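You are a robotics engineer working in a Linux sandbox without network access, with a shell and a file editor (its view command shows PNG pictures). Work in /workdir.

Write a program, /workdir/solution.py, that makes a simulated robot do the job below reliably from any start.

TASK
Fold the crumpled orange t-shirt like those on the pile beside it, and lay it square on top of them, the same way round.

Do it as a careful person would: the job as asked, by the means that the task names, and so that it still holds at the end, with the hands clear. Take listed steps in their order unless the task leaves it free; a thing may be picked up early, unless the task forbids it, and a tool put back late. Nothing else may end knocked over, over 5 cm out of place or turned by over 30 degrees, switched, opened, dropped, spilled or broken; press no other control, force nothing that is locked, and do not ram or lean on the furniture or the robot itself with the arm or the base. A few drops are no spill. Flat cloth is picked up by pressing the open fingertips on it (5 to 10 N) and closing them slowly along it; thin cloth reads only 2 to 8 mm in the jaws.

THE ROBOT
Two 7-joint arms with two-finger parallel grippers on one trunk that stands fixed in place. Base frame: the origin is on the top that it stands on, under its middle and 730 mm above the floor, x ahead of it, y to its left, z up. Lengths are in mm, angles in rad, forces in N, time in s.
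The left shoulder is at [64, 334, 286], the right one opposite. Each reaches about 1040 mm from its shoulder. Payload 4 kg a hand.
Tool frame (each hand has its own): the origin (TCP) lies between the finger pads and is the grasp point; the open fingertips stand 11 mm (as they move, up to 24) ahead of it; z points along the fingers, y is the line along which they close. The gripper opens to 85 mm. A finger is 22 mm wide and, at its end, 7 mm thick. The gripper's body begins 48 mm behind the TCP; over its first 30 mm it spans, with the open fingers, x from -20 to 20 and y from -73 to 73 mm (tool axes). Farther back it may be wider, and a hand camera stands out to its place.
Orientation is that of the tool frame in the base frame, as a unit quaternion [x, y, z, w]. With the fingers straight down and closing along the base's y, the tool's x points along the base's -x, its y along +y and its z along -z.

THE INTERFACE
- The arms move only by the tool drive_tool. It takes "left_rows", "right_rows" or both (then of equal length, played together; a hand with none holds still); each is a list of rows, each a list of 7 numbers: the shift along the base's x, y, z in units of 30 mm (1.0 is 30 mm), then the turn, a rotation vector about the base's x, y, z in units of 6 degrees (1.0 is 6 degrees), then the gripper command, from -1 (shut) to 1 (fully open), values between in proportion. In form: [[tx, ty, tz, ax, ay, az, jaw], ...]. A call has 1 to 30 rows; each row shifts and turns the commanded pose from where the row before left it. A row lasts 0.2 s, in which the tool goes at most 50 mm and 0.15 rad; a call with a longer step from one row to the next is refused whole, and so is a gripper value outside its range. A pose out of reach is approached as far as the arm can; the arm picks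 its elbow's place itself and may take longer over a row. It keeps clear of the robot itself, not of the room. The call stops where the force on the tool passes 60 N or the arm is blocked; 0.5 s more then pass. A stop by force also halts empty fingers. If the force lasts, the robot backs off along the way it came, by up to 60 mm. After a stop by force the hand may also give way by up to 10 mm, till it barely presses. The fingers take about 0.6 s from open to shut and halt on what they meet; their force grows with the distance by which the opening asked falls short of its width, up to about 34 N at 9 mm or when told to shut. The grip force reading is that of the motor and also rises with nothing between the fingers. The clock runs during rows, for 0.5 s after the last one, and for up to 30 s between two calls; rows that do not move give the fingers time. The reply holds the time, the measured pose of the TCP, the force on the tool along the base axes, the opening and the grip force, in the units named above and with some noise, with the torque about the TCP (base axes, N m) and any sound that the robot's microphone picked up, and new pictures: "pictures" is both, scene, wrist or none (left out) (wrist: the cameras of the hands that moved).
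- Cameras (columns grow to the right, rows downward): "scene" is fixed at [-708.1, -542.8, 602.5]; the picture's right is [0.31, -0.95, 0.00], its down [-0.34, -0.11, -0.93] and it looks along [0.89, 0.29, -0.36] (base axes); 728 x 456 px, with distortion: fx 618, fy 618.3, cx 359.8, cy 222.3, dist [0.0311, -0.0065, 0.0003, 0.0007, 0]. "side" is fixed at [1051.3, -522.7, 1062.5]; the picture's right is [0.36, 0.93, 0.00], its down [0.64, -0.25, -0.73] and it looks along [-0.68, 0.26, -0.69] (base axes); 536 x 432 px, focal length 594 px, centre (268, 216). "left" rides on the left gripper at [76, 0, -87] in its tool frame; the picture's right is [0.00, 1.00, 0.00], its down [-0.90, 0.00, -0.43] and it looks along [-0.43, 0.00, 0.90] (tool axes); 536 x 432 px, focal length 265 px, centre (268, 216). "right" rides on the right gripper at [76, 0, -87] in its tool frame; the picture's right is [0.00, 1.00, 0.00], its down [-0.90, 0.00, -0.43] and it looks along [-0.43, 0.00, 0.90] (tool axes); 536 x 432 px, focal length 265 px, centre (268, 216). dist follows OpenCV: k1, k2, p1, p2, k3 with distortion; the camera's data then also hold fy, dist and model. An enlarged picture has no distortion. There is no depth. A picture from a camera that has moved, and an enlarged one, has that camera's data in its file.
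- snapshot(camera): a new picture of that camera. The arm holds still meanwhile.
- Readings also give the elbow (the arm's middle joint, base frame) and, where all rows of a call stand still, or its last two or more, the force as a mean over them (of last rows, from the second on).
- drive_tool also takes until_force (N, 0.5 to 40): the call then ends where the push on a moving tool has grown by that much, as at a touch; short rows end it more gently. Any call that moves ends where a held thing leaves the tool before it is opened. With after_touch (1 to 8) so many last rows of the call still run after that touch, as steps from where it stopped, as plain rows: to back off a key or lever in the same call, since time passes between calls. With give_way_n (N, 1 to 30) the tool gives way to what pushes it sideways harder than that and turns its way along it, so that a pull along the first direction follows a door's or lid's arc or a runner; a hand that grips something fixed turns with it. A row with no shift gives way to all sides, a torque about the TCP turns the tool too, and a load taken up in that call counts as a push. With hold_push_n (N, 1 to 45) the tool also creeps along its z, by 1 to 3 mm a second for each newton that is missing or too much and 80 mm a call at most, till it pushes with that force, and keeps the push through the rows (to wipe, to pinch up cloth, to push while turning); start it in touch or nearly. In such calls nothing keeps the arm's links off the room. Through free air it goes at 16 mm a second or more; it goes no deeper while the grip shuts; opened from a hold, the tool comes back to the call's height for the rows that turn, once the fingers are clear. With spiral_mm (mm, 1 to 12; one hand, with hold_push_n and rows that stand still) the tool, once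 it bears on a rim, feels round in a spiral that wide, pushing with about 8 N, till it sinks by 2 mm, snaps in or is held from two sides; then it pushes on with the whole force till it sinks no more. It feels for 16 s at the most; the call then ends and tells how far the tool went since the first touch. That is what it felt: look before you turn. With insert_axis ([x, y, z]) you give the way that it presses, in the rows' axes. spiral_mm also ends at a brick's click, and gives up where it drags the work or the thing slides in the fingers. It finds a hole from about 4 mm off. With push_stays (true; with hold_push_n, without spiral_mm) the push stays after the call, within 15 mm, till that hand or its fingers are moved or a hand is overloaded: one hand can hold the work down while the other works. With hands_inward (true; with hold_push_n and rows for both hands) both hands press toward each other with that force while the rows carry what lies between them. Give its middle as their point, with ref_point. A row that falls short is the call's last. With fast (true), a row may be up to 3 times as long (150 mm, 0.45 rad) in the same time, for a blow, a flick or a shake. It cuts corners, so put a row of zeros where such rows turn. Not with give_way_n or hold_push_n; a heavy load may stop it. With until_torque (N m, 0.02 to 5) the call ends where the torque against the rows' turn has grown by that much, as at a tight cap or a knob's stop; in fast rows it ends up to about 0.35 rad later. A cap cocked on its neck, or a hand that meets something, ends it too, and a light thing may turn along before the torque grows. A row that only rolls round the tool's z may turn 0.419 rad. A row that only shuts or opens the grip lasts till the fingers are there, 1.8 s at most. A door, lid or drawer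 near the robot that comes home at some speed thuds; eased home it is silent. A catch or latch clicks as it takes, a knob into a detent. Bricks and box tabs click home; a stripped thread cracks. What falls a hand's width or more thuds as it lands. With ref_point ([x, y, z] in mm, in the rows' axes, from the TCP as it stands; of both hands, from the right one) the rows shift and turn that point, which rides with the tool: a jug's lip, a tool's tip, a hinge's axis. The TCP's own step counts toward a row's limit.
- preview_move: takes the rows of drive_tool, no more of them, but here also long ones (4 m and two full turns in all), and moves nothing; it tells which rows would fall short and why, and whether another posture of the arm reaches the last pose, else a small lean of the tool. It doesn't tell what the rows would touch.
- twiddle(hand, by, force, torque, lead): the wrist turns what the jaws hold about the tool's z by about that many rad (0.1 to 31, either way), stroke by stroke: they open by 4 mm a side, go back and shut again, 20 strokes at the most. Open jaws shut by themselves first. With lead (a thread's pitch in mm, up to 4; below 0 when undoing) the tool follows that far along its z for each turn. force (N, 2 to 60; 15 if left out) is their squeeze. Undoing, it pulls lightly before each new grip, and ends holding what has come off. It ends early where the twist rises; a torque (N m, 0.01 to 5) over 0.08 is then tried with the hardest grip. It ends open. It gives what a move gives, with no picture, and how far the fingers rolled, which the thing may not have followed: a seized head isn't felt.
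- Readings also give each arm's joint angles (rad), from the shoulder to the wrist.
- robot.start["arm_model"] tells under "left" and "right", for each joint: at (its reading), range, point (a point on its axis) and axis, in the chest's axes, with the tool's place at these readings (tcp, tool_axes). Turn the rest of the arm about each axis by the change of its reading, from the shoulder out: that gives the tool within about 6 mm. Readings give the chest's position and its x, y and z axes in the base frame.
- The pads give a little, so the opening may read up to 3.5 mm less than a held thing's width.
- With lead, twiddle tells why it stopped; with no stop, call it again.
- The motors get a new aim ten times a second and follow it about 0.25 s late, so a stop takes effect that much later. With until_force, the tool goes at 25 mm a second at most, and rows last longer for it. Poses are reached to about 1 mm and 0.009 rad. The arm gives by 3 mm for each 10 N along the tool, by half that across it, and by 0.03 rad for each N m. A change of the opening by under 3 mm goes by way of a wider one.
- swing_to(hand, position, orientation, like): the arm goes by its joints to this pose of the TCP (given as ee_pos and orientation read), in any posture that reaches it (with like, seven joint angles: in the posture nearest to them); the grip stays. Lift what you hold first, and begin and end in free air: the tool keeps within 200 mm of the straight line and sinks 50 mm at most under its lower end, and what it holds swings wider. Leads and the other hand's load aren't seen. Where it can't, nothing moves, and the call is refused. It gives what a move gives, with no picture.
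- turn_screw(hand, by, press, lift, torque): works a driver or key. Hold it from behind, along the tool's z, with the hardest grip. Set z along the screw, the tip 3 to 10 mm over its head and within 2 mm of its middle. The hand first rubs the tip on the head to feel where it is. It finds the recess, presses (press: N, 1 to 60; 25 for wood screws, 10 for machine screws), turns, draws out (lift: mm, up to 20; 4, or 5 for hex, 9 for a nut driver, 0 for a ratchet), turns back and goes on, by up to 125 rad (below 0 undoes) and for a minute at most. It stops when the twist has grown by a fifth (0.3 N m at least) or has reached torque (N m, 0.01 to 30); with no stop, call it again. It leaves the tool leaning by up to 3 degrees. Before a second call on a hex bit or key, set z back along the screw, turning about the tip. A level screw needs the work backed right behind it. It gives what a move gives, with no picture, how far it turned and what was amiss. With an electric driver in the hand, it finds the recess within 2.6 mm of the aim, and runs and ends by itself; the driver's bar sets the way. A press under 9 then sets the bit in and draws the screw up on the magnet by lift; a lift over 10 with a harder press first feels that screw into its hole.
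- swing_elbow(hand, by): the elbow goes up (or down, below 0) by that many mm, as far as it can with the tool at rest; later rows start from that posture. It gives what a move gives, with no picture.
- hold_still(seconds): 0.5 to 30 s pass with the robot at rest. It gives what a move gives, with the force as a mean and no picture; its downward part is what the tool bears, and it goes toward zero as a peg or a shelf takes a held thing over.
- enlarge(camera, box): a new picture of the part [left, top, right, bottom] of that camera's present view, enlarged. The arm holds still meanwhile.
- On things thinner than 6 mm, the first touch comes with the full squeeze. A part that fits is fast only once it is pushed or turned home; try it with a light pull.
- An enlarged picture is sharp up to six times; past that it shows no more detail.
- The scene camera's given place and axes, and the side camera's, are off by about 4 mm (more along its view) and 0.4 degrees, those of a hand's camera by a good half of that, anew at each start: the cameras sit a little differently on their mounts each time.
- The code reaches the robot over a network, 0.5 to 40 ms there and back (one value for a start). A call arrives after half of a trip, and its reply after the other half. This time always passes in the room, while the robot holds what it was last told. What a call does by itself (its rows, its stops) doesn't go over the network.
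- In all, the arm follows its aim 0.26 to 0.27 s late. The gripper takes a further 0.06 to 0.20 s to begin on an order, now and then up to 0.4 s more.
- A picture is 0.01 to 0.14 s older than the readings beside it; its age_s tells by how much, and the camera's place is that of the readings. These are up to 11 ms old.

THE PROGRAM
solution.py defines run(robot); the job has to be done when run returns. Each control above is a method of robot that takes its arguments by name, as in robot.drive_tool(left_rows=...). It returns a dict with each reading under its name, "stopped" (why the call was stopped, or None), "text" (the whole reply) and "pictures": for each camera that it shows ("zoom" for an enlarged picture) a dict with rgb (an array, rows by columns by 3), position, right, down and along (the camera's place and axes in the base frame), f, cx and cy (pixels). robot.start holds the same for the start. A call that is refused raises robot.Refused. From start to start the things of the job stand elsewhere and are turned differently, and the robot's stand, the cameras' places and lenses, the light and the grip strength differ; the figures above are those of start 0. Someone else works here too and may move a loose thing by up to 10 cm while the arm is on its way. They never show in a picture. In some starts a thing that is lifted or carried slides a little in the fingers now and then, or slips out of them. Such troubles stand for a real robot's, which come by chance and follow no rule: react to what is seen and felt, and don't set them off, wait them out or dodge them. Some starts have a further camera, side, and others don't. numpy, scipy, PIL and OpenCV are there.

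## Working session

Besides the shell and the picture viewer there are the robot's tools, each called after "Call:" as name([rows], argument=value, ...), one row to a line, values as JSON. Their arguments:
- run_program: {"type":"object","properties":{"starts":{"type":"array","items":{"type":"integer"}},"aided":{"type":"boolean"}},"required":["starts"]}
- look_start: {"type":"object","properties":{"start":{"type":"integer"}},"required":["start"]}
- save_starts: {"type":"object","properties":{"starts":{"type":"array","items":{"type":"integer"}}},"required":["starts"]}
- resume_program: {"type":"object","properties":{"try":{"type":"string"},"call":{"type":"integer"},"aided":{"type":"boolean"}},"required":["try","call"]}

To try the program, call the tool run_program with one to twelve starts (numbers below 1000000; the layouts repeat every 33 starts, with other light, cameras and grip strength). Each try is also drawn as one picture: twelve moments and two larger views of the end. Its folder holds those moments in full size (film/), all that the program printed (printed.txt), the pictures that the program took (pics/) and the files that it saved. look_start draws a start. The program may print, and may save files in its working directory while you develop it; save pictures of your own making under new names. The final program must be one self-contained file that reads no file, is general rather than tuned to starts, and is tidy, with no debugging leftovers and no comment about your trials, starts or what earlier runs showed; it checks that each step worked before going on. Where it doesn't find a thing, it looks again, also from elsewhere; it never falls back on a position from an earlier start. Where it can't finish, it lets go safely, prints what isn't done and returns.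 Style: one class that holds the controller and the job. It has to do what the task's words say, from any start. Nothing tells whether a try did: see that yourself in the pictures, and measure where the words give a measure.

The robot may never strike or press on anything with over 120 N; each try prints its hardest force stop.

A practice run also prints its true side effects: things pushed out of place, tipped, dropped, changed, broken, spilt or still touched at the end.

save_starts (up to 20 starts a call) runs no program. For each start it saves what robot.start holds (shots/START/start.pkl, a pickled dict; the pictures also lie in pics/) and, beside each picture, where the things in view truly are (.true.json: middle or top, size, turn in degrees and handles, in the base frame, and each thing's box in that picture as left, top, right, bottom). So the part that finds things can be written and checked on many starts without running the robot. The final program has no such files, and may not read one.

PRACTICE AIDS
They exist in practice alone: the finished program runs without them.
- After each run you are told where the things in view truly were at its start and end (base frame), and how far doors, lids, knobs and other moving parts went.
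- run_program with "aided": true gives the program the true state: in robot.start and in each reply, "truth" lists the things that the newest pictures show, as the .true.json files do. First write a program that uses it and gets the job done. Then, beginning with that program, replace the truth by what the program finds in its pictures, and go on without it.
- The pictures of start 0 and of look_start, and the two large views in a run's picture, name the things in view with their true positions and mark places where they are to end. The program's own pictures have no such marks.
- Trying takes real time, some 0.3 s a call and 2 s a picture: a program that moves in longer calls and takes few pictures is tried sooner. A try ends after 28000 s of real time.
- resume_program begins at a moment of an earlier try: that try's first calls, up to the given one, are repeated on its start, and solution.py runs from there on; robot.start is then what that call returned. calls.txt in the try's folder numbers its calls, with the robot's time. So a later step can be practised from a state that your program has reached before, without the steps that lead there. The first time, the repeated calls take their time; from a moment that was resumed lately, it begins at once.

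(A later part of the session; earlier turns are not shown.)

```bash
cd /workdir && cat src/d_job.py src/dev_log.py dev/e7.py
```

```text
    def carry(self, hands, keys, pace=48.0, ramp=1, turns=None):
        """Queue a way for two hands that hold the cloth stretched between them."""
        self.queue(bar_ways({hand: self.pose[hand] for hand in hands}, keys, turns or {}), pace, ramp)

    def aside(self, hand):
        return outlook(hand, 0.3 * np.sign(SHOULDER[hand][1]), 260.0, 0.3, 430.0)

    # ---- gripping ----

    def pinch(self, grips, opening=38.0, others=None):
        """Press the open fingertips on the cloth and close them slowly along it."""
        lift = np.array([0, 0, 70.0, 0, 0, 0])
        for _ in range(2):
            self.jaw.update(dict.fromkeys(grips, opening))
            self.travel({**(others or {}), **{hand: grip + lift for hand, grip in grips.items()}}, self.pile_top + 60)
            for share in (0.5, 0.18, 0):
                self.step({hand: grip + share * lift for hand, grip in grips.items()})
            for share in np.linspace(0, 1, 6):
                self.jaw.update(dict.fromkeys(grips, opening * (1 - share)))
                self.step({hand: grip + (0.25 - 1.25 * share) / 70 * lift for hand, grip in grips.items()})
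            self.send()
            grips = {hand: grip for hand, grip in grips.items() if not self.holds(hand)}
            if not grips:
                return
            others, opening = None, opening + 12
            self.jaw.update(dict.fromkeys(grips, opening))
            self.shift(grips, (0, 0, 40))
        raise Mishap("the fingers closed on nothing")

    def holds(self, hand):
        return self.jaw[hand] == 0 and self.reply[hand + "_width"] > 1.2

    def check_hold(self, *hands):
        if not all(map(self.holds, hands)):
            raise Mishap("the cloth slipped out of the fingers")

    def release(self, hands, sweep=None):
        """Open and rise; with a sweep the fingers first push over the ridge that they held."""
        self.step()
        self.jaw.update(dict.fromkeys(hands, 40.0 if sweep is None else 16.0))
        self.step()
        if sweep is not None:
            self.shift(hands, (*sweep, 0), 22.5)
        self.shift(hands, (0, 0, 60), 31.0)

    # ---- looking ----

    def look(self, poses, others=None):
        """Take the open hands to these poses and keep their pictures, with the robot itself masked out."""
        self.jaw.update(dict.fromkeys(poses, 85.0))
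        self.travel({**(others or {}), **poses}, self.pile_top + 70)
        self.send(pictures="wrist")
        self.pictures = [self.sorted_out(hand) for hand in poses]
        return self.pictures

    def sorted_out(self, hand):
        picture = dict(self.reply["pictures"][hand])
        other = arm_shape(OTHER[hand], self.pose[OTHER[hand]])[0]
        robot = own_fingers(picture) | hidden(picture, other, ARM_RADII + 5)
        return {**picture, "materials": materials(picture) * ~robot[..., None], "light": tints(picture)[..., 2].copy()}

    def nearest_hand(self, point):
        return min(HANDS, key=lambda hand: abs(length(point - SHOULDER[hand][:2]) - 400))

    def look_at(self, point, **view):
        hand = self.nearest_hand(point)
        return self.look({hand: vantage(hand, point, **view)}, {OTHER[hand]: self.aside(OTHER[hand])})

    def inside(self, points):
        """How far points lie inside the table's edge."""
        return sample(self.table + 1000, self.area, points) - 1000

    def off_pile(self, points):
        return beyond(points, self.pile, self.pile_angle, PACKET)

    def shirt_map(self, centre, reach, z=4.0):
        """Cells round a place, the shirt on them, a field (1 on it, -1 off it, 0 unknown) and its print."""
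        cells = grid(centre, reach)
        cloth, bare, printed = cloth_map(self.pictures, cells, z)
        pile = ~bare & (self.off_pile(cells) < 12)
        for picture in self.pictures:
            eye = np.asarray(picture["position"])
            for height in (self.pile_top / 2, self.pile_top):
                pile |= ~bare & (self.off_pile(cells + (eye[:2] - cells) * (height - z) / (eye[2] - z)) < 12)
        cloth = biggest(cloth & ~pile & (self.inside(cells) > -30))
        return cells, cloth, cloth * 1.0 - bare, printed & cloth

    def find_pile(self, pictures, centre, reach):
        """Fit a rectangle to the pile; the print lies toward its folded end. Tell whether it was found."""
        cells = grid(centre, reach)
        cloth, bare, printed = cloth_map(pictures, cells, self.pile_top)
        field = (cloth & (self.inside(cells) > -120)) * 1.0 - bare
        centre, angle, score = fit_outline(cells, field, box(PACKET), np.arange(0, np.pi, 0.13))
        marks = cells[printed & (beyond(cells, centre, angle, PACKET) < 0)]
        if score < 0.5 or len(marks) < 40:
            return False
        angle += np.pi / 2 * np.round(wrap(bearing(centre - marks.mean(0)) - angle) / (np.pi / 2))
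        self.pile, self.pile_angle, _ = fit_outline(cells, field, box(PACKET), [angle])
        return True

    def measure_pile(self, pictures):
        """The pile's top lies at the height at which the pictures agree best about its print."""
        cells = placed(grid((0, -20), 90, 2.0).reshape(-1, 2), self.pile, self.pile_angle)[None]

        def agreement(z):
            marks = np.array([overhead(picture, picture["blue"], cells, z)[0] for picture in pictures])
            return np.nansum(np.corrcoef(marks)[0, 1:])

        pictures = [{**picture, "blue": cv2.GaussianBlur(picture["rgb"][..., 2].astype(np.float32), (0, 0), 1.0)} for picture in pictures
                    if layers(picture, cells, self.pile_top)[0].mean() > 0.6]
        if len(pictures) > 1:
            self.pile_top = max(np.arange(15.0, 150, 2), key=agreement)

    def survey(self):
        """Find the table, the pile and the shirt, looking in more directions until all are seen."""
        seen = []
        for hand in HANDS:
            self.swing(hand, outlook(hand, -0.45 * np.sign(SHOULDER[hand][1]), 260.0, 0.5, 500.0))
        for turn, radius, lean in ((-0.45, 260.0, 0.5), (0.45, 300.0, 0.6), (-1.55, 160.0, 0.22)):
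            seen += self.look({hand: outlook(hand, turn * np.sign(SHOULDER[hand][1]), radius, lean, 500.0) for hand in HANDS})
            self.table = depth_inside(table_map(seen, self.area), 5.0)
            if turn != -0.45 and self.find_pile(seen, (300, 0), 900):
                break
        else:
            raise Mishap("the pile is not to be seen")
        above = self.look_at(self.pile, z=330.0, ahead=40.0)
        self.find_pile(above, self.pile, 260)
        self.measure_pile(above + seen)
        self.find_pile(above, self.pile, 260)
        self.pictures = seen + above
        cells, cloth, _, _ = self.shirt_map((300, 0), 900, 15.0)
        if not cloth.any():
            raise Mishap("the shirt is not to be seen")
        self.shirt = cells[cloth].mean(0)
        self.table = depth_inside(table_map(seen + above + self.look_at(self.shirt, ahead=60.0), self.area), 5.0)

    # ---- planning ----

    def slack(self, poses):
        """The arms' margins, also to the pile and to whatever may stand beside the table."""
        found = [margins(poses)]
        for hand, pose in poses.items():
            centres, radii = arm_shape(hand, pose)[0][..., 4:, :], ARM_RADII[4:]
            xy, above = centres[..., :2], centres[..., 2] - radii
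            found += [np.maximum(self.inside(xy) + 40 - radii, above - 220),
                      np.maximum(self.off_pile(xy) - radii, above - self.pile_top + 15), pose[..., :1] - 40]
        return np.concatenate(found, -1)

    def site(self, cloth, overhang, moments, near=None):
        """The cost and place [x, y, angle] of the best frame for a step.

        cloth: the points that the shirt covers, each of which may pass the table's edge by its overhang.
        moments: for each hand (across, along, z, turn), where a z of 0 stands for a pinch.
        """
        free = np.minimum(self.off_pile(self.area), trunk_distance(np.dstack([self.area, np.full(self.table.shape, 50)])))

        def harm(margin, wanted):
            return (np.maximum(wanted - margin, 0) ** 2 + 10 * np.maximum(wanted - 30 - margin, 0) ** 2).sum(-1)

        def best_of(tries):
            points = placed(cloth, tries[:, :2], tries[:, 2])
            costs = (harm(self.inside(points) + overhang, 0) + harm(sample(free, self.area, points), 25)) * 20 / len(cloth)
            if near is not None:
                costs += 400 * wrap(tries[:, 2] - near[2]) ** 2 + 0.004 * length(tries[:, :2] - near[:2]) ** 2
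            for moment, count in zip(moments, (5000, 2000, 1000, 1000)):
                keep, poses = np.argsort(costs)[:count], {}
                tries, costs = tries[keep], costs[keep]
                for hand, (across, along, z, turn) in moment.items():
                    xy = placed([(across, along)], tries[:, :2], tries[:, 2])[:, 0]
                    yaw = facing(hand, xy, tries[:, 2] + turn)
                    poses[hand] = posed(hand, xy, z, yaw) if z else pinch_pose(hand, xy, yaw)
                    costs += (1500 if z else 6000) * length(poses[hand][:, 4:]) ** 2
                costs += harm(self.slack(poses), 40)
            return costs.min(), tries[np.argmin(costs)]

        origins = self.area[::7, ::7][(self.table[::7, ::7] > -10) & (self.area[::7, ::7, 0] > 40) & (length(self.area[::7, ::7]) < 750)]
        cost, place = best_of(np.array([(*xy, angle) for xy in origins for angle in np.arange(-np.pi, np.pi, 0.2)]))
        for step in (12.0, 4.0):
            cost, place = best_of(place + np.array(list(itertools.product(range(-3, 4), repeat=3))) * step * [1, 1, 0.005])
        return cost, place

    def plan(self, top):
        """The cost and the sites of the trail, the diagonal and the strip, with this hand at the shirt's top end."""
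        hem = OTHER[top]
        cloth = covering(box(np.array([SIDE_FOLD, 236.0]))[:4] + (-SIDE_FOLD, 9))
        moments = [{"left": (-14, 9, 0, np.pi / 2), "right": (14 - 2 * SIDE_FOLD, 9, 0, np.pi / 2)}]
        moments += [{hem: (across, -205, z, 0), top: (across, 205, z, 0)} for across, z in ((0, 33), (-214, 225), (-35, 410))]
        strip = self.site(cloth, -20 + 0.3 * np.abs(cloth[:, 1]), moments)

        middle, angle = (TIP_HOLD + HEM_HOLD) / 2, bearing(TIP_HOLD - HEM_HOLD)
        cloth, shoulder = local(covering(np.vstack([OUTLINE[1], CHEST, TIP_HOLD])), middle, angle), local(SHOULDER_HOLD, middle, angle)
        moments = [{hem: (0, -235, 33, 0), top: (*shoulder, 0, np.pi / 2 - angle)}]
        moments += [{hem: (across, -235, z, 0), top: (across, 235, z, 0)} for across, z in ((0, 33), (380, 400))]
        diagonal = self.site(cloth, np.minimum(40, length(cloth - shoulder) - 70), moments, strip[1])

        cloth = covering(np.array([(0, -10), (70, 50), (80, 300), (0, 380), (-80, 300), (-70, 50)], float))
        moments = [{hem: (-40, 90, 0, -0.85), top: (0, 370, 310, 0)}, {hem: (50, 50, 0, -0.85)}, {top: (0, 0, 615, 0)}]
        trail = self.site(cloth, -40 + 0.15 * cloth[:, 1], moments, diagonal[1] - [*185 * heading(diagonal[1][2]), 0])
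        return strip[0] + diagonal[0] + trail[0], trail[1], diagonal[1], strip[1]

    @staticmethod
    def keys(site, span, steps):
        """The keys for a bar that lies along a site and passes these (across, z)."""
        return [[*placed([(across, 0)], site[:2], site[2])[0], z, site[2], span] for across, z in steps]

    # ---- the job ----

    def pick_up(self):
        """Lift the heap by the tip that sticks out most, and lay its low end down as a trail."""
        cells, cloth, _, _ = self.shirt_map(self.shirt, 330, 8.0)
        points = cells[cloth]
        centre = points.mean(0)
        tip = points[np.argmax(length(points - centre))]
        outward = bearing(heading(bearing(tip - centre)) + heading(bearing(tip - points[length(points - tip) < 45].mean(0))))
        hold = tip - 16 * heading(outward)

        def cost(hand):
            grip = pinch_pose(hand, hold, facing(hand, hold, outward))
            return self.plans[hand][0] + 40 * np.maximum(25 - self.slack({hand: grip}).min(), 0) ** 2 + 6000 * length(grip[4:]) ** 2

        top = self.top = min(HANDS, key=cost)
        _, trail, diagonal, _ = self.plans[top]
        start, end = placed([(0, 0), (0, 370)], trail[:2], trail[2])
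        later = placed([(0, 235)], diagonal[:2], diagonal[2])[0]
        yaw = grip_yaw(top, start, trail[2] + self.twist, later, wrap(diagonal[2] - trail[2]) - self.twist)
        first = azimuth(top, hold) + np.clip(wrap(outward + yaw - trail[2] - self.twist - azimuth(top, hold)), -2.85, 2.85)
        self.pinch({top: pinch_pose(top, hold, first)}, 40.0, {OTHER[top]: self.aside(OTHER[top])})
        self.follow({top: [[*blend(hold, centre, 0.6), 220], [*blend(centre, start, 0.4), 480], [*start, 615]]}, 80.0, 2, {top: yaw})
        self.send()
        self.check_hold(top)
        self.mark("hanging")
        self.step()
        self.follow({top: [[*end, 310]]})
        return yaw - self.twist + wrap(diagonal[2] - trail[2]) - diagonal[2]

    def spread(self, tip_turn):
        """Take the hem at the trail's end, and lay the shirt down stretched along its diagonal, chest up."""
        top, hem = self.top, OTHER[self.top]
        _, trail, diagonal, _ = self.plans[top]
        expected = placed([(0, 60)], trail[:2], trail[2])[0]
        self.look({hem: vantage(hem, expected, 280.0, 70.0)})
        self.check_hold(top)
        self.mark("trail")
        cells, cloth, field, _ = self.shirt_map(expected, 220)
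        if not cloth.any():
            raise Mishap("the trail is not to be seen")
        tail = cells[cloth][np.argmin(local(cells[cloth], trail[:2], trail[2])[:, 1])]
        corner = np.array([(97, 0), OUTLINE[1], (168, 70)])
        origin, angle, score = fit_outline(cells, field * (length(cells - tail) < 120), corner, trail[2] - 0.85 + np.arange(-0.6, 0.7, 0.15))
        self.note("tail", tail, local(tail, trail[:2], trail[2]), "corner", placed([OUTLINE[1]], origin, angle), wrap(angle - trail[2]), score)
        hold = placed([self.hem_hold], origin, angle)[0]
        yaw = grip_yaw(hem, hold, angle, placed([(0, -235)], diagonal[:2], diagonal[2])[0], wrap(diagonal[2] - angle))
        self.pinch({hem: pinch_pose(hem, hold, yaw)})
        self.mark("hem held")
        turns = {top: tip_turn, hem: yaw + wrap(diagonal[2] - angle) - diagonal[2]}
        span = length(TIP_HOLD - self.hem_hold) - 34
        keys = self.keys(diagonal, span, [(385, 400), (285, 318), (0, RELEASE_HEIGHT)])
        self.carry((hem, top), keys[:1], 70.0, 1, turns)
        self.send()
        self.check_hold(top, hem)
        self.mark("diagonal")
        self.carry((hem, top), keys[1:])
        self.release([top])

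    def make_strip(self):
        """Hang the shirt from one side fold and lay it to and fro, so that both sides end underneath."""
        top, hem = self.top, OTHER[self.top]
        _, _, diagonal, strip = self.plans[top]
        middle = placed([(220, 50)], diagonal[:2], diagonal[2])[0]
        self.look({top: vantage(top, middle)})
        self.check_hold(hem)
        self.mark("diagonal down")
        cells, _, field, printed = self.shirt_map(middle, 380)
        origin, angle, score = fit_outline(cells, field, CHEST, diagonal[2] - 0.85 + np.arange(-0.45, 0.5, 0.13))
        self.note("chest", origin, angle, score, "print", printed.sum(), "hand", local(self.pose[hem][:2], origin, angle), self.true_points(origin, angle))
        if score < 0.55 or printed.sum() < 60:
            raise Mishap("the shirt does not lie open, chest up")
        hold = placed([self.shoulder_hold], origin, angle)[0]
        yaw = grip_yaw(top, hold, angle, placed([(-100, 205)], strip[:2], strip[2])[0], wrap(strip[2] - angle))
        self.pinch({top: pinch_pose(top, hold, yaw)})
        turns = {top: yaw + wrap(strip[2] - angle) - strip[2] + self.counter, hem: self.pose[hem][3] + wrap(strip[2] - diagonal[2]) - strip[2]}
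        span = length(self.shoulder_hold - self.hem_hold) - self.sag
        keys = self.keys(strip, span, self.zigzag)
        rise = [*blend((hold + self.pose[hem][:2]) / 2, keys[0][:2], 0.4), 260, strip[2] + 0.7 * wrap(angle - strip[2]), span - 6]
        self.carry((hem, top), [rise, keys[0]], 65.0, 1, turns)
        self.send()
        self.check_hold(top, hem)
        self.mark("side hold")
        self.carry((hem, top), keys[1:2], self.pace)
        self.mid_drape()
        self.carry((hem, top), keys[2:], self.pace)
        self.release(HANDS, self.sweep * heading(strip[2] - np.pi / 2))

    def edge(self, points, start, angle, band=15.0):
        """How far the points reach from start toward angle."""
        aside, ahead = local(points, start, angle).T
        return np.median([ahead[np.abs(aside - shift * band) < 0.4 * band].max(initial=0) for shift in (-0.6, 0, 0.6)])

    def lay_on_pile(self):
        """Lift the strip at its middle, so that it folds in half, and lay it on the pile from the collar's end on."""
        top, hem = self.top, OTHER[self.top]
        strip = self.plans[top][3]
        ends = placed([(-SIDE_FOLD, -110), (-SIDE_FOLD, 130)], strip[:2], strip[2])
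        self.look({hem: vantage(hem, ends[0]), top: vantage(top, ends[1])})
        self.mark("strip")
        centre, angle = ends.mean(0), strip[2]
        cells, cloth, field, printed = self.shirt_map(centre, 340, 8.0)
        points = cells[cloth]
        sides = np.array([[self.edge(points, start, angle + turn) for turn in (-np.pi / 2, np.pi / 2)]
                          for start in placed([(0, along) for along in (-180, -90, 0, 90, 160)], centre, angle)])
        reach = [max(self.edge(points, start, angle + turn) for start in placed([(-55, 0), (55, 0)], centre, angle)) for turn in (np.pi, 0)]
        self.note("strip", sides.T, sides.sum(1), "ends", reach, "print", printed.sum(), self.true_points(placed([(0, -HALF_FOLD)], centre, angle)[0], angle))
        fold = (reach[1] - reach[0]) / 2 - 3
        right, left = (self.edge(points, placed([(0, fold)], centre, angle)[0], angle + turn) for turn in (-np.pi / 2, np.pi / 2))
        inset = min(self.inset, (right + left - 150) / 2)
        holds = dict(zip(("right", "left"), placed([(inset - left, fold), (right - inset, fold)], centre, angle)))
        span, bar = right + left - 2 * inset - 4, angle - np.pi / 2
        final = bar + wrap(self.pile_angle - angle)

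        def tried(short, turns):
            site = [*placed([(0, short + 14 - PACKET[1])], self.pile, self.pile_angle)[0], final]
            keys = [[*(holds["left"] + holds["right"]) / 2, 285, bar, span], *self.keys(site, span, self.last_drape())]
            grips = {hand: pinch_pose(hand, holds[hand], facing(hand, holds[hand], bar) + turn) for hand, turn in zip(holds, turns)}
            return min(clearance(bar_ways(grips, keys, {})).min(), 15) - short / 20, grips, keys, short

        _, grips, keys, short = max((tried(short, turns) for short in range(0, 200, 25) for turns in itertools.product((0, -np.pi, np.pi), repeat=2)),
                                    key=lambda found: found[0])
        self.note("short", short, _, "span", span)
        self.pinch(grips, self.last_opening)
        self.carry(grips, keys[:1], 55.0)
        self.send(pictures="wrist")
        self.check_hold(*HANDS)
        self.mark("halved")
        self.carry(grips, keys[1:2], 55.0)
        self.send(pictures="wrist")
        self.mark("over pile")
        self.carry(grips, keys[2:], 36.0)
        self.release(HANDS, self.last_sweep * heading(self.pile_angle + np.pi))
        self.look_at(self.pile, z=330.0, ahead=40.0)
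        self.mark("end")


import time as _time, json as _json, pickle as _pickle, traceback as _tb


class DevMixin:
    def __init__(self, robot):
        self._t0 = _time.time(); self._n = 0; self._log = open('log.txt', 'w')
        super().__init__(robot)

    def note(self, *a):
        with np.printoptions(precision=2, suppress=True, linewidth=200):
            print(*a, file=self._log, flush=True)

    def call(self, name, **k):
        r = super().call(name, **k); self._n += 1
        if name in ('snapshot', 'enlarge'):
            self.note(f'#{self._n} {name} {k}')
        else:
            n = len(k.get('left_rows', k.get('right_rows', [])))
            self.note(f"#{self._n} [{_time.time()-self._t0:.0f} t={r.get('t')}] {name} n={n}", {a: b for a, b in k.items() if 'rows' not in a and name == 'drive_tool'})
            for h in HANDS:
                if h + '_ee_pos' in r:
                    m = self.measured(h)
                    self.note(f"     {h[0]} {m[:3].round()} {m[3:]} err {(m-self.pose[h])[:3].round(1)} {np.degrees((rotation(m)*rotation(self.pose[h]).inv()).magnitude()):.1f} F{r[h+'_wrist_force']} w{r[h+'_width']} g{r[h+'_grasp_force']} q{np.round(r[h+'_joint angles'],2)}")
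            for l in r['text'].split('\n'):
                if not l.startswith(('t:', 'left_', 'right_', 'chest', 'left joints', 'right joints')): self.note('     !', l[:300])
        for t in r.get('truth', []):
            if 'crew' in t['name']:
                self.truth = t; self.note('     TRUTH', {a: b for a, b in t.items() if a not in ('name', 'box')})
            elif t['centre'][2] > 45: self.true_pile = t
        return r


# twist, hem hold x, shoulder hold, counter twist, sag, zigzag, pace, sweep, inset, last opening, last sweep
Z0 = [(-35, 410), (-214, 228), (0, 33)]
Z1 = [(-35, 410), (-235, 228), (0, 33)]
Z2 = [(-35, 410), (-214, 210), (0, 33)]
VARIANTS = [(2.2, 122, (104, 438), 0., 10, Z0, 40., 44., 15., 38., 44.),
            (2.2, 122, (104, 438), 0., 10, Z0, 40., 44., 25., 38., 44.),
            (2.2, 122, (104, 438), 0., 0, Z0, 40., 44., 35., 38., 44.),
            (2.2, 122, (104, 438), 0., 25, Z0, 40., 44., 15., 50., 44.),
            (2.2, 122, (104, 438), .6, 10, Z0, 40., 44., 25., 50., 0.),
            (2.2, 122, (104, 438), -.6, 10, Z0, 40., 44., 35., 50., 0.),
            (2.2, 122, (120, 425), 0., 10, Z0, 40., 44., 15., 30., 25.),
            (2.2, 108, (90, 446), 0., 10, Z0, 40., 44., 25., 30., 25.),
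            (2.5, 122, (104, 438), 0., 10, Z1, 40., 25., 20., 38., 44.),
            (2.5, 122, (104, 438), 0., 10, Z2, 26., 25., 20., 38., 44.),
            (2.5, 135, (104, 438), 0., 10, Z0, 48., 0., 20., 38., 44.),
            (2.5, 108, (104, 438), 0., 5, Z1, 30., 0., 20., 38., 44.)]


class Dev(DevMixin, ShirtFolder):
    def pts(self):
        return np.array(self.truth['own_corners'] + [self.truth['neck']], float)

    def true_points(self, origin, angle):
        return 'abcdn ' + str(local(self.pts()[:, :2], origin, angle).round().tolist()) if hasattr(self, 'truth') else ''

    def mark(self, tag):
        self.note('SHOT', tag, self._n)
        if tag in ('hanging', 'side hold', 'halved', 'over pile', 'end', 'mishap', 'reversal'):
            for cam in ('scene', 'side'):
                if cam in self.robot.start['pictures']: self.call('snapshot', camera=cam)

    def mid_drape(self):
        if self.v in (1, 4, 9):
            self.send(pictures='wrist'); self.mark('reversal')

    def last_drape(self):
        return [(-262, self.pile_top + 268), (0, self.pile_top + 38)]

    def send(self, hands=HANDS, **options):
        try: super().send(hands, **options)
        except Mishap as e:
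            self.note('MISHAP', e)
            if 'fell short' not in str(e): raise

    def go(self):
        c = self.robot.start['left_ee_pos']
        v = int(np.argmin([np.abs(np.subtract(k, c[:len(k)])).sum() for k in KEY])) % len(VARIANTS)
        self.twist, hx, sh, self.counter, self.sag, self.zigzag, self.pace, self.sweep, self.inset, self.last_opening, self.last_sweep = VARIANTS[v]
        self.hem_hold, self.shoulder_hold = np.array([hx, 18.]), np.array(sh, float); print('variant', v); self.v = v
        try:
            self.survey()
            self.note('pile', self.pile, self.pile_angle, self.pile_top, getattr(self, 'true_pile', None))
            self.plans = {hand: self.plan(hand) for hand in HANDS}; self.note('plans', self.plans)
            turn = self.pick_up(); self.note('top', self.top)
            self.spread(turn); self.make_strip(); self.lay_on_pile()
            self.note('END', self.true_points(placed([(0, -359)], self.pile, self.pile_angle)[0], self.pile_angle))
        except Exception as e:
            self.note(_tb.format_exc()); print('ENDED', repr(e)[:150])
            self.mark('mishap')


KEY = [(356.9, 118.5), (456.1, 58.2), (452.5, 82.3), (537.9, 75.5), (441.3, 129.3, 298.8), (455.3, 62.3), (441.1, 129.5, 301.1), (451.4, 86.8), (441.9, 126.4), (452.7, 81.1), (366.3, 85.3), (535.9, 90.6)]


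def run(robot):
    Dev(robot).go()
```

```bash
cd /workdir && cat dev/mock.py dev/render.py dev/rm.py
```

```text
"""A cheap stand-in for the robot: perfect arms, a one-layer cloth without self-contact, flat-shaded pictures."""
import os
os.environ['OMP_NUM_THREADS'] = os.environ['OPENBLAS_NUM_THREADS'] = '1'
import numpy as np, cv2, pickle, scipy.sparse as sp
from scipy.spatial import Delaunay
from scipy.spatial.transform import Rotation as Rot
cv2.setNumThreads(1)
HANDS = ('left', 'right')
HALF = [(0, 0), (56, 16), (150, -29), (270, -107), (216, -201), (172, -190), (167, -465), (0, -465)]
KEY = [(-167, -465), (167, -465), (270, -107), (-270, -107), (0, 0)]
# robot place in the table frame and its turn
LAY = {}
for s in (2, 6, 18, 21, 25, 26, 30): LAY[s] = (-303, -248, 0)
for s in (4, 5, 8, 9, 10, 12, 14, 16, 20, 22, 28, 31, 32): LAY[s] = (-403, -247, 0)
LAY.update({11: (-503, -247, 0), 0: (-303, -298, 45), 17: (-404, -298, 45), 24: (-253, -297, 45), 27: (-353, -298, 45), 19: (-703, -348, 45),
            29: (-603, -347, 45), 3: (-753, -398, 45), 13: (-753, -398, 45), 15: (-753, -298, 45), 1: (-703, -247, -45), 23: (-503, -247, -45), 7: (-203, -148, -90)})
TABLE = np.array([(180, 150), (180, -650), (-885, -650), (-1020, -515), (-1020, 150)], float)


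def R2(a): return np.array([[np.cos(a), -np.sin(a)], [np.sin(a), np.cos(a)]])


def mesh(h=24):
    out = np.array(HALF[:-1] + [(-x, y) for x, y in HALF[-2:0:-1]], float)
    pts = []
    for a, b in zip(out, np.roll(out, -1, 0)):
        n = max(1, round(np.linalg.norm(b - a) / h)); pts += [a + (b - a) * i / n for i in range(n)]
    c = out.astype(np.float32)
    for j, y in enumerate(np.arange(-10, -480, -h * .87)):
        for x in np.arange(-288, 290, h) + (j % 2) * h / 2:
            if cv2.pointPolygonTest(c, (float(x), float(y)), True) > h * .55: pts.append((x, y))
    pts = np.array(pts); tri = Delaunay(pts).simplices
    tri = np.array([t for t in tri if cv2.pointPolygonTest(c, tuple(map(float, pts[t].mean(0))), True) > 2])
    return pts, tri


class Cloth:
    def __init__(self, bend=12.):
        self.uv, self.tri = mesh(); n = self.n = len(self.uv); self.dt = dt = .0125
        ed = {}
        for t in self.tri:
            for i in range(3): ed.setdefault(tuple(sorted((t[i], t[(i + 1) % 3]))), []).append(t[(i + 2) % 3])
        E = np.array(list(ed)); m = len(E)
        self.D = sp.csr_matrix((np.tile([1., -1], m), (np.repeat(np.arange(m), 2), E.ravel())), (m, n)); self.DT = self.D.T.tocsr()
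        self.L = np.linalg.norm(self.D @ self.uv, axis=1); B = np.zeros((n, n))
        for (a, b), o in ed.items():
            if len(o) == 2:
                ids = [a, b, *o]; w = np.linalg.svd(np.vstack([self.uv[ids].T, np.ones(4)]))[2][-1]; B[np.ix_(ids, ids)] += np.outer(w, w)
        self.k = 60.; self.A = np.eye(n) + self.k * (self.DT @ self.D).toarray() + bend * dt * dt * 200 * B
        self.pins = {}; self.inv = {}; self.key = [int(np.argmin(np.linalg.norm(self.uv - k, axis=1))) for k in KEY]
        self.x = np.column_stack([self.uv, np.full(n, 2.)]); self.v = np.zeros((n, 3)); self.air = np.zeros(n); self.t = 0; self.calm = 0

    def step(self, targets, ground):
        dt = self.dt; ids = np.concatenate([p[0] for p in self.pins.values()] + [np.zeros(0, int)]); key = tuple(ids)
        if key not in self.inv:
            A = self.A.copy(); A[ids, ids] += 3000; self.inv = {key: np.linalg.inv(A).astype(np.float32)}
        y = self.x + dt * self.v * .985; y[:, 2] -= 9810 * dt * dt; base = y.copy()
        for h, (i, off) in self.pins.items(): base[i] += 3000 * (targets[h][0] + off @ targets[h][1].T)
        g = ground(self.x); lam = getattr(self, 'lam', np.zeros((self.n, 3))); x = self.x + dt * self.v
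        for it in range(8):
            d = self.D @ x; d *= (self.k * self.L / np.sqrt((d * d).sum(1) + 1e-9))[:, None]
            x = self.x + self.inv[key] @ (base + lam + self.DT @ d - self.Ax).astype(np.float32) if it else None
            if x is None:
                self.Ax = self.A @ self.x; self.Ax[ids] += 3000 * self.x[ids]
                x = self.x + self.inv[key] @ (base + lam + self.DT @ d - self.Ax).astype(np.float32)
            lam[:, 2] = np.maximum(0, lam[:, 2] + 1.5 * (g - x[:, 2])); lam[:, :2] -= 1.5 * (x - self.x)[:, :2]
            lam[:, :2] *= np.minimum(1, .6 * lam[:, 2] / np.sqrt((lam[:, :2] ** 2).sum(1) + 1e-12))[:, None]
        x[:, 2] = np.maximum(x[:, 2], np.minimum(g, self.x[:, 2] + 6) - 1)
        self.lam = lam; self.v = (x - self.x) / dt; self.x = x; self.t += dt; self.air[x[:, 2] > g + 18] = self.t


class Refused(Exception): pass


class Robot:
    Refused = Refused

    def __init__(self, start, S=None, render=None, seed=0):
        self.S, self.render, self.rng = S, render, np.random.default_rng(seed + start)
        s0 = pickle.load(open(f'/workdir/shots/{start % 33}/start.pkl', 'rb')); x, y, a = LAY[start % 33]; a = np.radians(a)
        self.to_base = lambda p: (np.asarray(p, float) - (x, y)) @ R2(a)
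        self.table, self.pile, self.pile_yaw = self.to_base(TABLE), self.to_base((0, 0)), -a
        self.p = {h: np.array(s0[h + '_ee_pos'], float) for h in HANDS}; self.r = {h: Rot.from_quat(s0[h + '_orientation']) for h in HANDS}
        self.w = {h: 85. for h in HANDS}; self.t = 0; self.awake_t = 0; self.awake = False; self.worst = []; self.frames = []; self.ncall = 0; self.hook = None
        self.c = c = Cloth()
        import json, glob
        tr = [t for f in glob.glob(f'/workdir/shots/{start % 33}/pics/*.true.json') for t in (lambda j: j if isinstance(j, list) else j.get('things', j.get('truth')))(json.load(open(f))) if 'crew' in t['name']][0]
        cen, tip = np.array(tr['centre'][:2]), np.array(tr['own_corners'][3][:2]); u = (tip - cen) / np.linalg.norm(tip - cen)
        # a heap: zigzag pleats both ways, with one sleeve sticking out
        d = c.uv - KEY[3]; e1 = np.array([.8, -.6]); s, n = d @ e1, d @ np.array([.6, .8])
        zig = lambda v, w: w / 2 - np.abs((v + w / 2) % (2 * w) - w)
        al = np.where(s < 150, 150 - s, zig(s - 150, 130)); ac = zig(n, 130)
        c.x = np.column_stack([cen + al[:, None] * u + ac[:, None] * np.array([-u[1], u[0]]), 3 + s * .06 + np.abs(n) * .05 * (s > 80)])
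        self.start = self.reply(None, HANDS); self.start['pictures'] = self.pictures(HANDS) if render else {}

    def ground(self, x):
        q = (x[:, :2] - self.pile) @ R2(self.pile_yaw); g = np.where((np.abs(q[:, 0]) < 122) & (np.abs(q[:, 1]) < 107), 64., 2.)
        return g

    def off_table(self):
        t = self.table.astype(np.float32); return max(-cv2.pointPolygonTest(t, tuple(map(float, p[:2])), True) for p in self.c.x[::3] if p[2] < 30) if (self.c.x[::3, 2] < 30).any() else -99

    def pictures(self, cams): return {h: self.render(self, h) for h in cams} if self.render else {}

    def reply(self, pictures, moved):
        c = self.c; r = {'stopped': None, 'text': '', 't': round(self.t, 1), 'pictures': self.pictures(moved) if pictures in ('wrist', 'both') else {}}
        for h in HANDS:
            held = h in c.pins
            r.update({h + '_ee_pos': self.p[h].round(1).tolist(), h + '_orientation': self.r[h].as_quat().tolist(), h + '_width': max(self.w[h], 3. if held else .1),
                      h + '_grasp_force': 35. * (self.w[h] < 3), h + '_wrist_force': [0, 0, 0], h + '_joint angles': [0] * 7, h + '_elbow': self.elbow(h)})
        box = cv2.boxPoints(cv2.minAreaRect(c.x[:, :2].astype(np.float32)))
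        r['truth'] = [{'name': 'crew', 'centre': c.x.mean(0).round().tolist(), 'own_corners': c.x[c.key[:4]].round().tolist(), 'neck': c.x[c.key[4]].round().tolist(),
                       'corners': np.column_stack([box, 0 * box[:, 0]]).round().tolist(), 'lies_open': .9, 'top_z': c.x[:, 2].max().round()},
                      {'name': 'folded', 'centre': [*self.pile, 52], 'yaw': 90 + np.degrees(self.pile_yaw)}]
        return r

    def elbow(self, h):
        S = self.S; f = S.ShirtFolder.__new__(S.ShirtFolder); f.reply = {h + '_ee_pos': self.p[h], h + '_orientation': self.r[h].as_quat()}
        return S.arm_shape(h, f.measured(h))[0][1].tolist()

    def check(self):
        S = self.S
        if S is None: return
        poses = {}
        for h in HANDS:
            f = S.ShirtFolder.__new__(S.ShirtFolder); f.reply = {h + '_ee_pos': self.p[h], h + '_orientation': self.r[h].as_quat()}; poses[h] = f.measured(h)
        m = S.margins(poses)
        if m.min() < -3: self.worst.append((self.ncall, round(self.t, 1), int(m.argmin()), round(m.min())))

    def advance(self, goals, dur):
        c = self.c; n = max(1, round(dur / c.dt)); start = {h: (self.p[h].copy(), self.r[h]) for h in HANDS}
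        if c.pins: c.calm = 0
        if self.awake and c.calm < 80:
            rv = {h: (goals[h][1] * start[h][1].inv()).as_rotvec() for h in goals}
            for i in range(1, n + 1):
                tg = {h: (start[h][0] + (goals[h][0] - start[h][0]) * i / n, (Rot.from_rotvec(rv[h] * i / n) * start[h][1]).as_matrix()) if h in goals else (start[h][0], start[h][1].as_matrix()) for h in c.pins}
                c.step(tg, self.ground); c.calm += 1
        for h in goals: self.p[h], self.r[h] = goals[h]
        self.t += dur; self.awake_t += dur * self.awake; self.check()

    def jaw(self, h, w):
        c = self.c
        if w < 3 <= self.w[h]:
            M = self.r[h].as_matrix(); loc = (c.x - self.p[h]) @ M; self.w[h] = 36
            i = np.where((np.abs(loc[:, 0]) < 17) & (np.abs(loc[:, 1]) < self.w[h] / 2 + 2) & (loc[:, 2] < 30) & (loc[:, 2] > -10))[0]
            if len(i) and (not self.awake or any(self.p[k][2] > 150 for k in c.pins)):
                corner = min(c.key[:4], key=lambda k: np.linalg.norm(c.x[k] - self.p[h]) - .3 * max([np.linalg.norm(c.uv[k] - c.uv[v[0][0]]) for v in c.pins.values()] + [0]))
                if np.linalg.norm(c.x[corner] - self.p[h]) < 90: i = np.where(np.linalg.norm(c.uv - c.uv[corner], axis=1) < 36)[0]; loc[i] = np.clip(loc[i] - loc[i].mean(0), -15, 15) + (0, 0, 18)
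            if len(i):
                off = loc[i].copy(); off[:, 2] = np.minimum(off[:, 2], 21) - .3 * (self.w[h] / 2 - np.abs(off[:, 1])); off[:, 1] *= .8
                c.pins[h] = (i, off); self.awake = True
        if w > 8 and h in c.pins: del c.pins[h]
        self.w[h] = w

    def drive_tool(self, left_rows=None, right_rows=None, pictures=None, fast=False, hold_push_n=None, until_force=None):
        rows = {h: np.array(r, float) for h, r in (('left', left_rows), ('right', right_rows)) if r is not None}; self.ncall += 1
        n = {len(r) for r in rows.values()}; assert len(n) == 1 and 1 <= min(n) <= 30, n
        assert not (fast and hold_push_n)
        for r in rows.values():
            assert np.isfinite(r).all() and np.abs(r[:, 6]).max() <= 1
            assert np.linalg.norm(r[:, :3], axis=1).max() * 30 <= 50 * (3 if fast else 1) and np.radians(np.linalg.norm(r[:, 3:6], axis=1).max() * 6) <= .15 * (3 if fast else 1), r
        if hold_push_n:
            for h in rows:
                z = self.r[h].apply([0, 0, 1]); gap = self.p[h][2] - 24 * -z[2] - self.ground(self.p[h][None])[0] + 2
                self.advance({h: (self.p[h] + z * gap / -z[2], self.r[h])}, max(.1, gap / 20))
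        for i in range(min(n)):
            goals = {h: (self.p[h] + 30 * r[i, :3], Rot.from_rotvec(r[i, 3:6] * 6, degrees=True) * self.r[h]) for h, r in rows.items()}
            dw = max(abs((r[i, 6] + 1) * 42.5 - self.w[h]) for h, r in rows.items()); still = all(np.abs(r[i, :6]).max() < 1e-6 for r in rows.values())
            for h, r in rows.items():
                self.jaw(h, (r[i, 6] + 1) * 42.5)
                if goals[h][0][2] < 12: self.worst.append((self.ncall, 'table', h, goals[h][0].round()))
            self.advance(goals, .7 if still and dw > 2 else .2)
            if self.hook: self.hook(self)
        self.advance({}, .5); self.frames.append((self.ncall, self.t, self.c.x.copy(), self.c.air.copy(), {h: self.p[h].copy() for h in HANDS}))
        return self.reply(pictures, list(rows))

    def swing_to(self, hand, position, orientation, like=None):
        S = self.S; f = S.ShirtFolder.__new__(S.ShirtFolder); ends = []; self.ncall += 1
        for p, q in ((self.p[hand], self.r[hand].as_quat()), (position, orientation)):
            f.reply = {hand + '_ee_pos': p, hand + '_orientation': q}; ends.append(f.measured(hand))
        ends = np.array(ends); base = S.SHOULDER[hand][:2]; az = S.azimuth(hand, ends); rad = S.length(ends[:, :2] - base)
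        dur = 1 + max(abs(az[1] - az[0]), abs(np.diff(ends[:, 3] - az)[0])) / .4; n = round(dur / .2)
        for s in (1 - np.cos(np.pi * np.arange(1, n + 1) / n)) / 2:
            pose = S.blend(*ends, s); a = S.blend(*az, s); pose[:2] = base + S.blend(*rad, s) * S.heading(a)
            pose[4:] = S.blend(R2(a - az[0]) @ ends[0, 4:], R2(a - az[1]) @ ends[1, 4:], s)
            self.advance({hand: (pose[:3], S.rotation(pose))}, .2)
        return self.reply(None, [])

    def snapshot(self, camera):
        self.t += .05; r = self.reply(None, [])
        if camera in HANDS: r['pictures'] = self.pictures([camera])
        return r

    def enlarge(self, camera, box):
        self.t += .05; r = self.reply(None, [])
        if self.render: r['pictures'] = {'zoom': self.render(self, camera, box)}
        return r

    def hold_still(self, seconds):
        self.advance({}, seconds); return self.reply(None, [])

    def film(self, path, pick=None, cols=8, scale=5.):
        tiles = []
        for k, t, x, air, p in (self.frames if pick is None else [self.frames[i] for i in pick]):
            px = lambda q: (np.stack([800 - q[..., 1], 1000 - q[..., 0]], -1) / scale).astype(np.int32)
            im = np.full((int(1800 / scale), int(1600 / scale), 3), 60, np.uint8); cv2.fillPoly(im, [px(self.table)], (120, 165, 200))
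            cv2.fillPoly(im, [px(self.pile + np.array([(122, 107), (122, -107), (-122, -107), (-122, 107)]) @ R2(self.pile_yaw).T)], (30, 60, 150))
            T = self.c.tri; nz = np.cross(x[T[:, 1]] - x[T[:, 0]], x[T[:, 2]] - x[T[:, 0]])[:, 2]
            for i in np.lexsort((x[T, 2].mean(1), air[T].mean(1))):
                col = (45, 100, 220) if nz[i] > 0 else (160, 90, 60)
                if self.c.uv[T[i], 1].mean() > -40 and abs(self.c.uv[T[i], 0].mean()) < 70: col = (0, 255, 255)
                cv2.fillConvexPoly(im, px(x[T[i]]), col)
            for c in ((60, 330), (60, -330), (0, 0)): cv2.circle(im, tuple(map(int, px(np.array(c, float)))), int(46 / scale), (230, 230, 230), -1)
            for h, c in zip(HANDS, ((60, 330), (60, -330))):
                cv2.line(im, tuple(map(int, px(np.array(c, float)))), tuple(map(int, px(p[h]))), (255, 255, 255), 1); cv2.putText(im, '%d' % p[h][2], tuple(map(int, px(p[h]))), 0, .35, (0, 255, 0))
            cv2.putText(im, f'#{k} {t:.0f}s', (3, 14), 0, .45, (255, 255, 255)); tiles.append(im)
        while len(tiles) % cols: tiles.append(0 * tiles[0])
        cv2.imwrite(path, np.vstack([np.hstack(tiles[i:i + cols]) for i in range(0, len(tiles), cols)]))
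"""Flat-shaded wrist pictures for the mock."""
import numpy as np, cv2
from mock import R2
def render(robot, hand, box=None):
    M = robot.r[hand].as_matrix(); pos = robot.p[hand] + M @ [76, 0, -87]
    right, down, along = M @ [0, 1, 0], M @ [-.903, 0, -.43], M @ [-.43, 0, .903]
    f, cx, cy = 265., 268., 216.
    if box is not None:
        k = 536 / (box[2] - box[0]); f, cx, cy = f * k, (cx - box[0]) * k, (cy - box[1]) * k
    A = np.array([right, down, along])
    def px(P):
        s = (np.asarray(P, float) - pos) @ A.T
        return (np.clip(s[..., :2] / np.maximum(s[..., 2:], 1) * f + [cx, cy], -3000, 3000) * 8).astype(np.int32), s[..., 2]
    v, u = np.mgrid[0:432, 0:536]; ray = along + ((u - cx) / f)[..., None] * right + ((v - cy) / f)[..., None] * down
    P = pos + ray * (-pos[2] / np.minimum(ray[..., 2], -1e-3))[..., None]; T = robot.table; on = ray[..., 2] < -1e-3
    for a, b in zip(T, np.roll(T, -1, 0)): on &= (b - a)[0] * (P[..., 1] - a[1]) - (b - a)[1] * (P[..., 0] - a[0]) < 0
    im = np.where(on[..., None], np.uint8([170, 142, 108]), np.uint8([88, 77, 64])); im = np.ascontiguousarray(im)
    def poly(Q, col):
        q, d = px(Q)
        if d.min() > 5: cv2.fillConvexPoly(im, cv2.convexHull(q), col, 8, 3)
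    W = lambda q, z: np.column_stack([robot.pile + np.array(q, float) @ R2(robot.pile_yaw).T, np.full(len(q), z)])
    c4 = [(122, 107), (122, -107), (-122, -107), (-122, 107)]
    poly(np.vstack([W(c4, 0), W(c4, 58)]), (170, 88, 40)); poly(W(c4, 60), (200, 104, 46))
    ring = np.array([(np.cos(a), np.sin(a)) for a in np.linspace(0, 6.28, 20)])
    for r, col in ((31, (225, 220, 210)), (23, (200, 104, 46)), (11, (225, 220, 210))): poly(W(ring * r + (22, 0), 61), col)
    poly(W([(68, 72), (68, -72), (86, -72), (86, 72)], 61), (225, 205, 190))
    c = robot.c; x = c.x; Tr = c.tri; n = np.cross(x[Tr[:, 1]] - x[Tr[:, 0]], x[Tr[:, 2]] - x[Tr[:, 0]]); front = ((pos - x[Tr[:, 0]]) * n).sum(1) > 0
    q, d = px(x); m = c.uv[Tr].mean(1); white = (np.hypot(m[:, 0], m[:, 1] + 123) < 24) | ((abs(m[:, 0]) < 62) & (abs(m[:, 1] + 173) < 8))
    for i in np.lexsort((x[Tr, 2].mean(1), c.air[Tr].mean(1))):
        if d[Tr[i]].min() > 5: cv2.fillConvexPoly(im, q[Tr[i]], (225, 220, 210) if white[i] and front[i] else (200, 106, 56) if front[i] else (180, 96, 50), 8, 3)
    S = robot.S; pic = dict(rgb=im, position=pos, right=right, down=down, along=along, f=f, cx=cx, cy=cy)
    o = S.OTHER[hand]; g = S.ShirtFolder.__new__(S.ShirtFolder); g.reply = {o + '_ee_pos': robot.p[o], o + '_orientation': robot.r[o].as_quat()}
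    im[S.hidden(pic, S.arm_shape(o, g.measured(o))[0], S.ARM_RADII - 5)] = (150, 148, 146)
    for a, b, r in S.TRUNK: im[S.hidden(pic, S.blend(a, b, np.linspace(0, 1, 25)), [r - 5] * 25)] = (40, 40, 44)
    if box is None: im[S.own_fingers(pic)] = 35
    return pic
import sys,os,time,importlib.util
sys.path.insert(0,'/workdir/dev')
import mock, numpy as np
spec=importlib.util.spec_from_file_location('S','/workdir/solution.py'); S=importlib.util.module_from_spec(spec); spec.loader.exec_module(S)
render=None
if os.environ.get('R'):
    from render import render
for s in map(int,sys.argv[1:]):
    d=f'/tmp/mock/{s}'; os.makedirs(d,exist_ok=True); os.chdir(d); t=time.time()
    r=mock.Robot(s,S,render); S.run(r)
    w={}
    for e in r.worst:
        k=(e[0],e[2]); w[k]=min(w.get(k,0),e[3]) if e[1]!='table' else 'table'
    print(f'start {s}: t={r.t:.0f} awake={r.awake_t:.0f} calls={r.ncall} wall={time.time()-t:.0f}',w,flush=True)
    if r.frames: r.film(d+'/film.png')
```

```bash
cd /workdir && cat dev/t7.py dev/t9.py dev/st.py; ls runs | head -80; ls shots | head -50
```

```text
import sys; sys.path.insert(0,'dev'); sys.path.insert(0,'.')
import numpy as np, itertools
from mock import LAY,R2
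from solution import *
seen={}
for s,l in sorted(LAY.items()): seen.setdefault(l,[]).append(s)
for (x,y,a),ss in seen.items():
    a=np.radians(a); pile=(np.array([0,0.])-(x,y))@R2(a); ang=-a+np.pi
    def test(stations,turn):
        best=None
        for order in ((0,1),(1,0)):
            for flips in itertools.product((0,np.pi),repeat=2):
                c=[];ln=0
                for st,z in stations:
                    xy=placed(st,pile,ang); poses={}
                    for h,i,f in zip(HANDS,order,flips):
                        yaw=ang+turn+f; yaw=azimuth(h,xy[i])+wrap(yaw-azimuth(h,xy[i]))
                        poses[h]=posed(h,xy[i],z,yaw); ln=max(ln,length(poses[h][4:]))
                    m=margins(poses); c.append((m.min(),m.argmin()))
                r=(round(min(c)[0]),int(min(c)[1]),order,round(ln,2),[round(v[0]) for v in c])
                if best is None or r[0]>best[0]: best=r
        return best
    print(ss,'pile',pile.round(),np.degrees(wrap(ang)).round())
    for sd in (1,-1):
        print('   H',sd,test([([(sd*u,-105),(sd*u,88)],z) for u,z in ((72,470),(-107,290),(0,190),(107,95))],0))
    print('   D  ',test([([(-88,v),(88,v)],z) for v,z in ((-122,300),(-20,200),(85,100))],np.pi/2))
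import sys,glob; sys.path.insert(0,'dev'); sys.path.insert(0,'.')
import numpy as np,cv2
from solution import *
from mos import load
from sh import sheet
from st import stages,natural
def prep(f):
    p=load(f[:-4]); p['materials']=materials(p)*~own_fingers(p)[...,None]; p['light']=tints(p)[...,2].copy(); return p
def find_print(cells, printed):
    radius = length(grid((0, 0), 40))
    rings = ((radius < 11) | (np.abs(radius - 27) < 5)).astype(np.float32)
    rings -= rings.mean()
    match = cv2.filter2D(printed.astype(np.float32), -1, rings) / (rings * rings).sum()
    emblem = cells[match >= 0.9 * match.max()].mean(0)
    words = cells[printed & (np.abs(length(cells - emblem) - 72) < 32)]
    if len(words) < 30: return emblem, 0., 0.
    along = np.linalg.svd(words - words.mean(0), full_matrices=False)[2][1]
    return emblem, bearing(along * np.sign(along @ (emblem - words.mean(0)))), match.max(), local(words.mean(0),emblem,bearing(along * np.sign(along @ (emblem - words.mean(0)))))
if __name__=='__main__':
  np.set_printoptions(precision=2,suppress=True)
  tiles=[]
  for run in natural('runs/011_*'):
    fs=[f for f in sorted(glob.glob(run+'/pics/0*.png')) if '/000_' not in f and ('left' in f or 'right' in f)]
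    print(run,[l for l in open(run+'/log.txt') if l.startswith('pile')][:1][0][:60] if 'pile [' in open(run+'/log.txt').read() else '')
    for f in fs[:10]:
        p=prep(f); cells=grid((400,100),450); r=find_print(cells,cloth_map([p],cells,61.)[2])
        if r[2]>0: print('   ',f[-13:],np.round(p['position']),*[np.round(v,2) for v in r])
    S=stages(run)
    if 'end' in S:
        p=prep(S['end'][0][0]); t=tints(p); tiles+=[p['rgb'],np.dstack([np.clip((t[...,1]-.3)*200,0,255)]*3).astype(np.uint8)]
  sheet(tiles,4)
# st.py RUNGLOB tags cols scale [x0 x1 y0 y1]: top views of the wrist pictures taken before each SHOT tag
import sys,glob,re; sys.path.insert(0,'dev')
import numpy as np,cv2
from sh import top,sheet
def stages(run):
    groups={}
    for f in sorted(glob.glob(run+'/pics/*.png')):
        if '/000_' not in f and ('left' in f or 'right' in f): groups.setdefault(f.split('/')[-1][:3],[]).append(f)
    wr=list(groups.values()); k=-1; res={}; new=False; truth=None
    for l in open(run+'/log.txt'):
        if 'TRUTH {' in l: truth=eval(l[l.index('{'):])
        if l.startswith('#') and ("'camera': 'left'" in l or "'camera': 'right'" in l or 'pictures' in l): k+=1; new=True
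        if l.startswith('SHOT') and new and k<len(wr):
            tag=l[5:].rsplit(' ',1)[0]
            while tag in res: tag+="'"
            res[tag]=(wr[k],truth); new=False
    return res
def natural(g): return sorted(glob.glob(g),key=lambda r:(r[:8],int(re.findall(r'\d+',r)[1])))
if __name__=='__main__':
    tiles=[]
    runs=[r for g in sys.argv[1].split(',') for r in natural(g)]
    x0,x1,y0,y1=map(float,sys.argv[5:9]) if len(sys.argv)>5 else (620,40,200,-440)
    sc=float(sys.argv[4])
    for run in runs:
        S=stages(run)
        for tag in sys.argv[2].split(','):
            if tag not in S: continue
            f,tr=S[tag]
            a=top(f,x0=x0,x1=x1,y0=y0,y1=y1,sc=sc,z=70 if tag.startswith(('end','laid')) else 6)
            if tr:
                for n,p in zip('abcdn',tr['own_corners']+[tr['neck']]):
                    q=(int((y0-p[1])/sc),int((x0-p[0])/sc)); cv2.circle(a,q,2,(0,255,255),-1); cv2.putText(a,n,(q[0]+3,q[1]-3),0,.45,(0,255,255),1)
            cv2.putText(a,run[9:]+' '+tag,(4,16),0,.55,(0,255,0),1); tiles.append(a)
    sheet(tiles,int(sys.argv[3]))
003_start11
004_start10
004_start12
004_start4
004_start8
004_start9
005_start0
005_start1
005_start11
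005_start13
005_start15
005_start17
005_start2
005_start23
005_start24
005_start3
005_start4
005_start7
006_start10
006_start12
006_start14
006_start16
006_start20
006_start28
006_start31
006_start32
006_start4
006_start5
006_start8
006_start9
007_start10
007_start12
007_start14
007_start16
007_start20
007_start28
007_start31
007_start32
007_start4
007_start5
007_start8
007_start9
008_start4
009_start5
010_start10
010_start12
010_start14
010_start16
010_start20
010_start28
010_start31
010_start32
010_start4
010_start5
010_start8
010_start9
011_start10
011_start12
011_start14
011_start16
011_start20
011_start28
011_start31
011_start32
011_start4
011_start5
011_start8
011_start9
0
1
10
11
12
13
14
15
16
17
18
19
2
20
21
22
23
24
25
26
27
28
29
3
30
31
32
4
5
6
7
8
9
```

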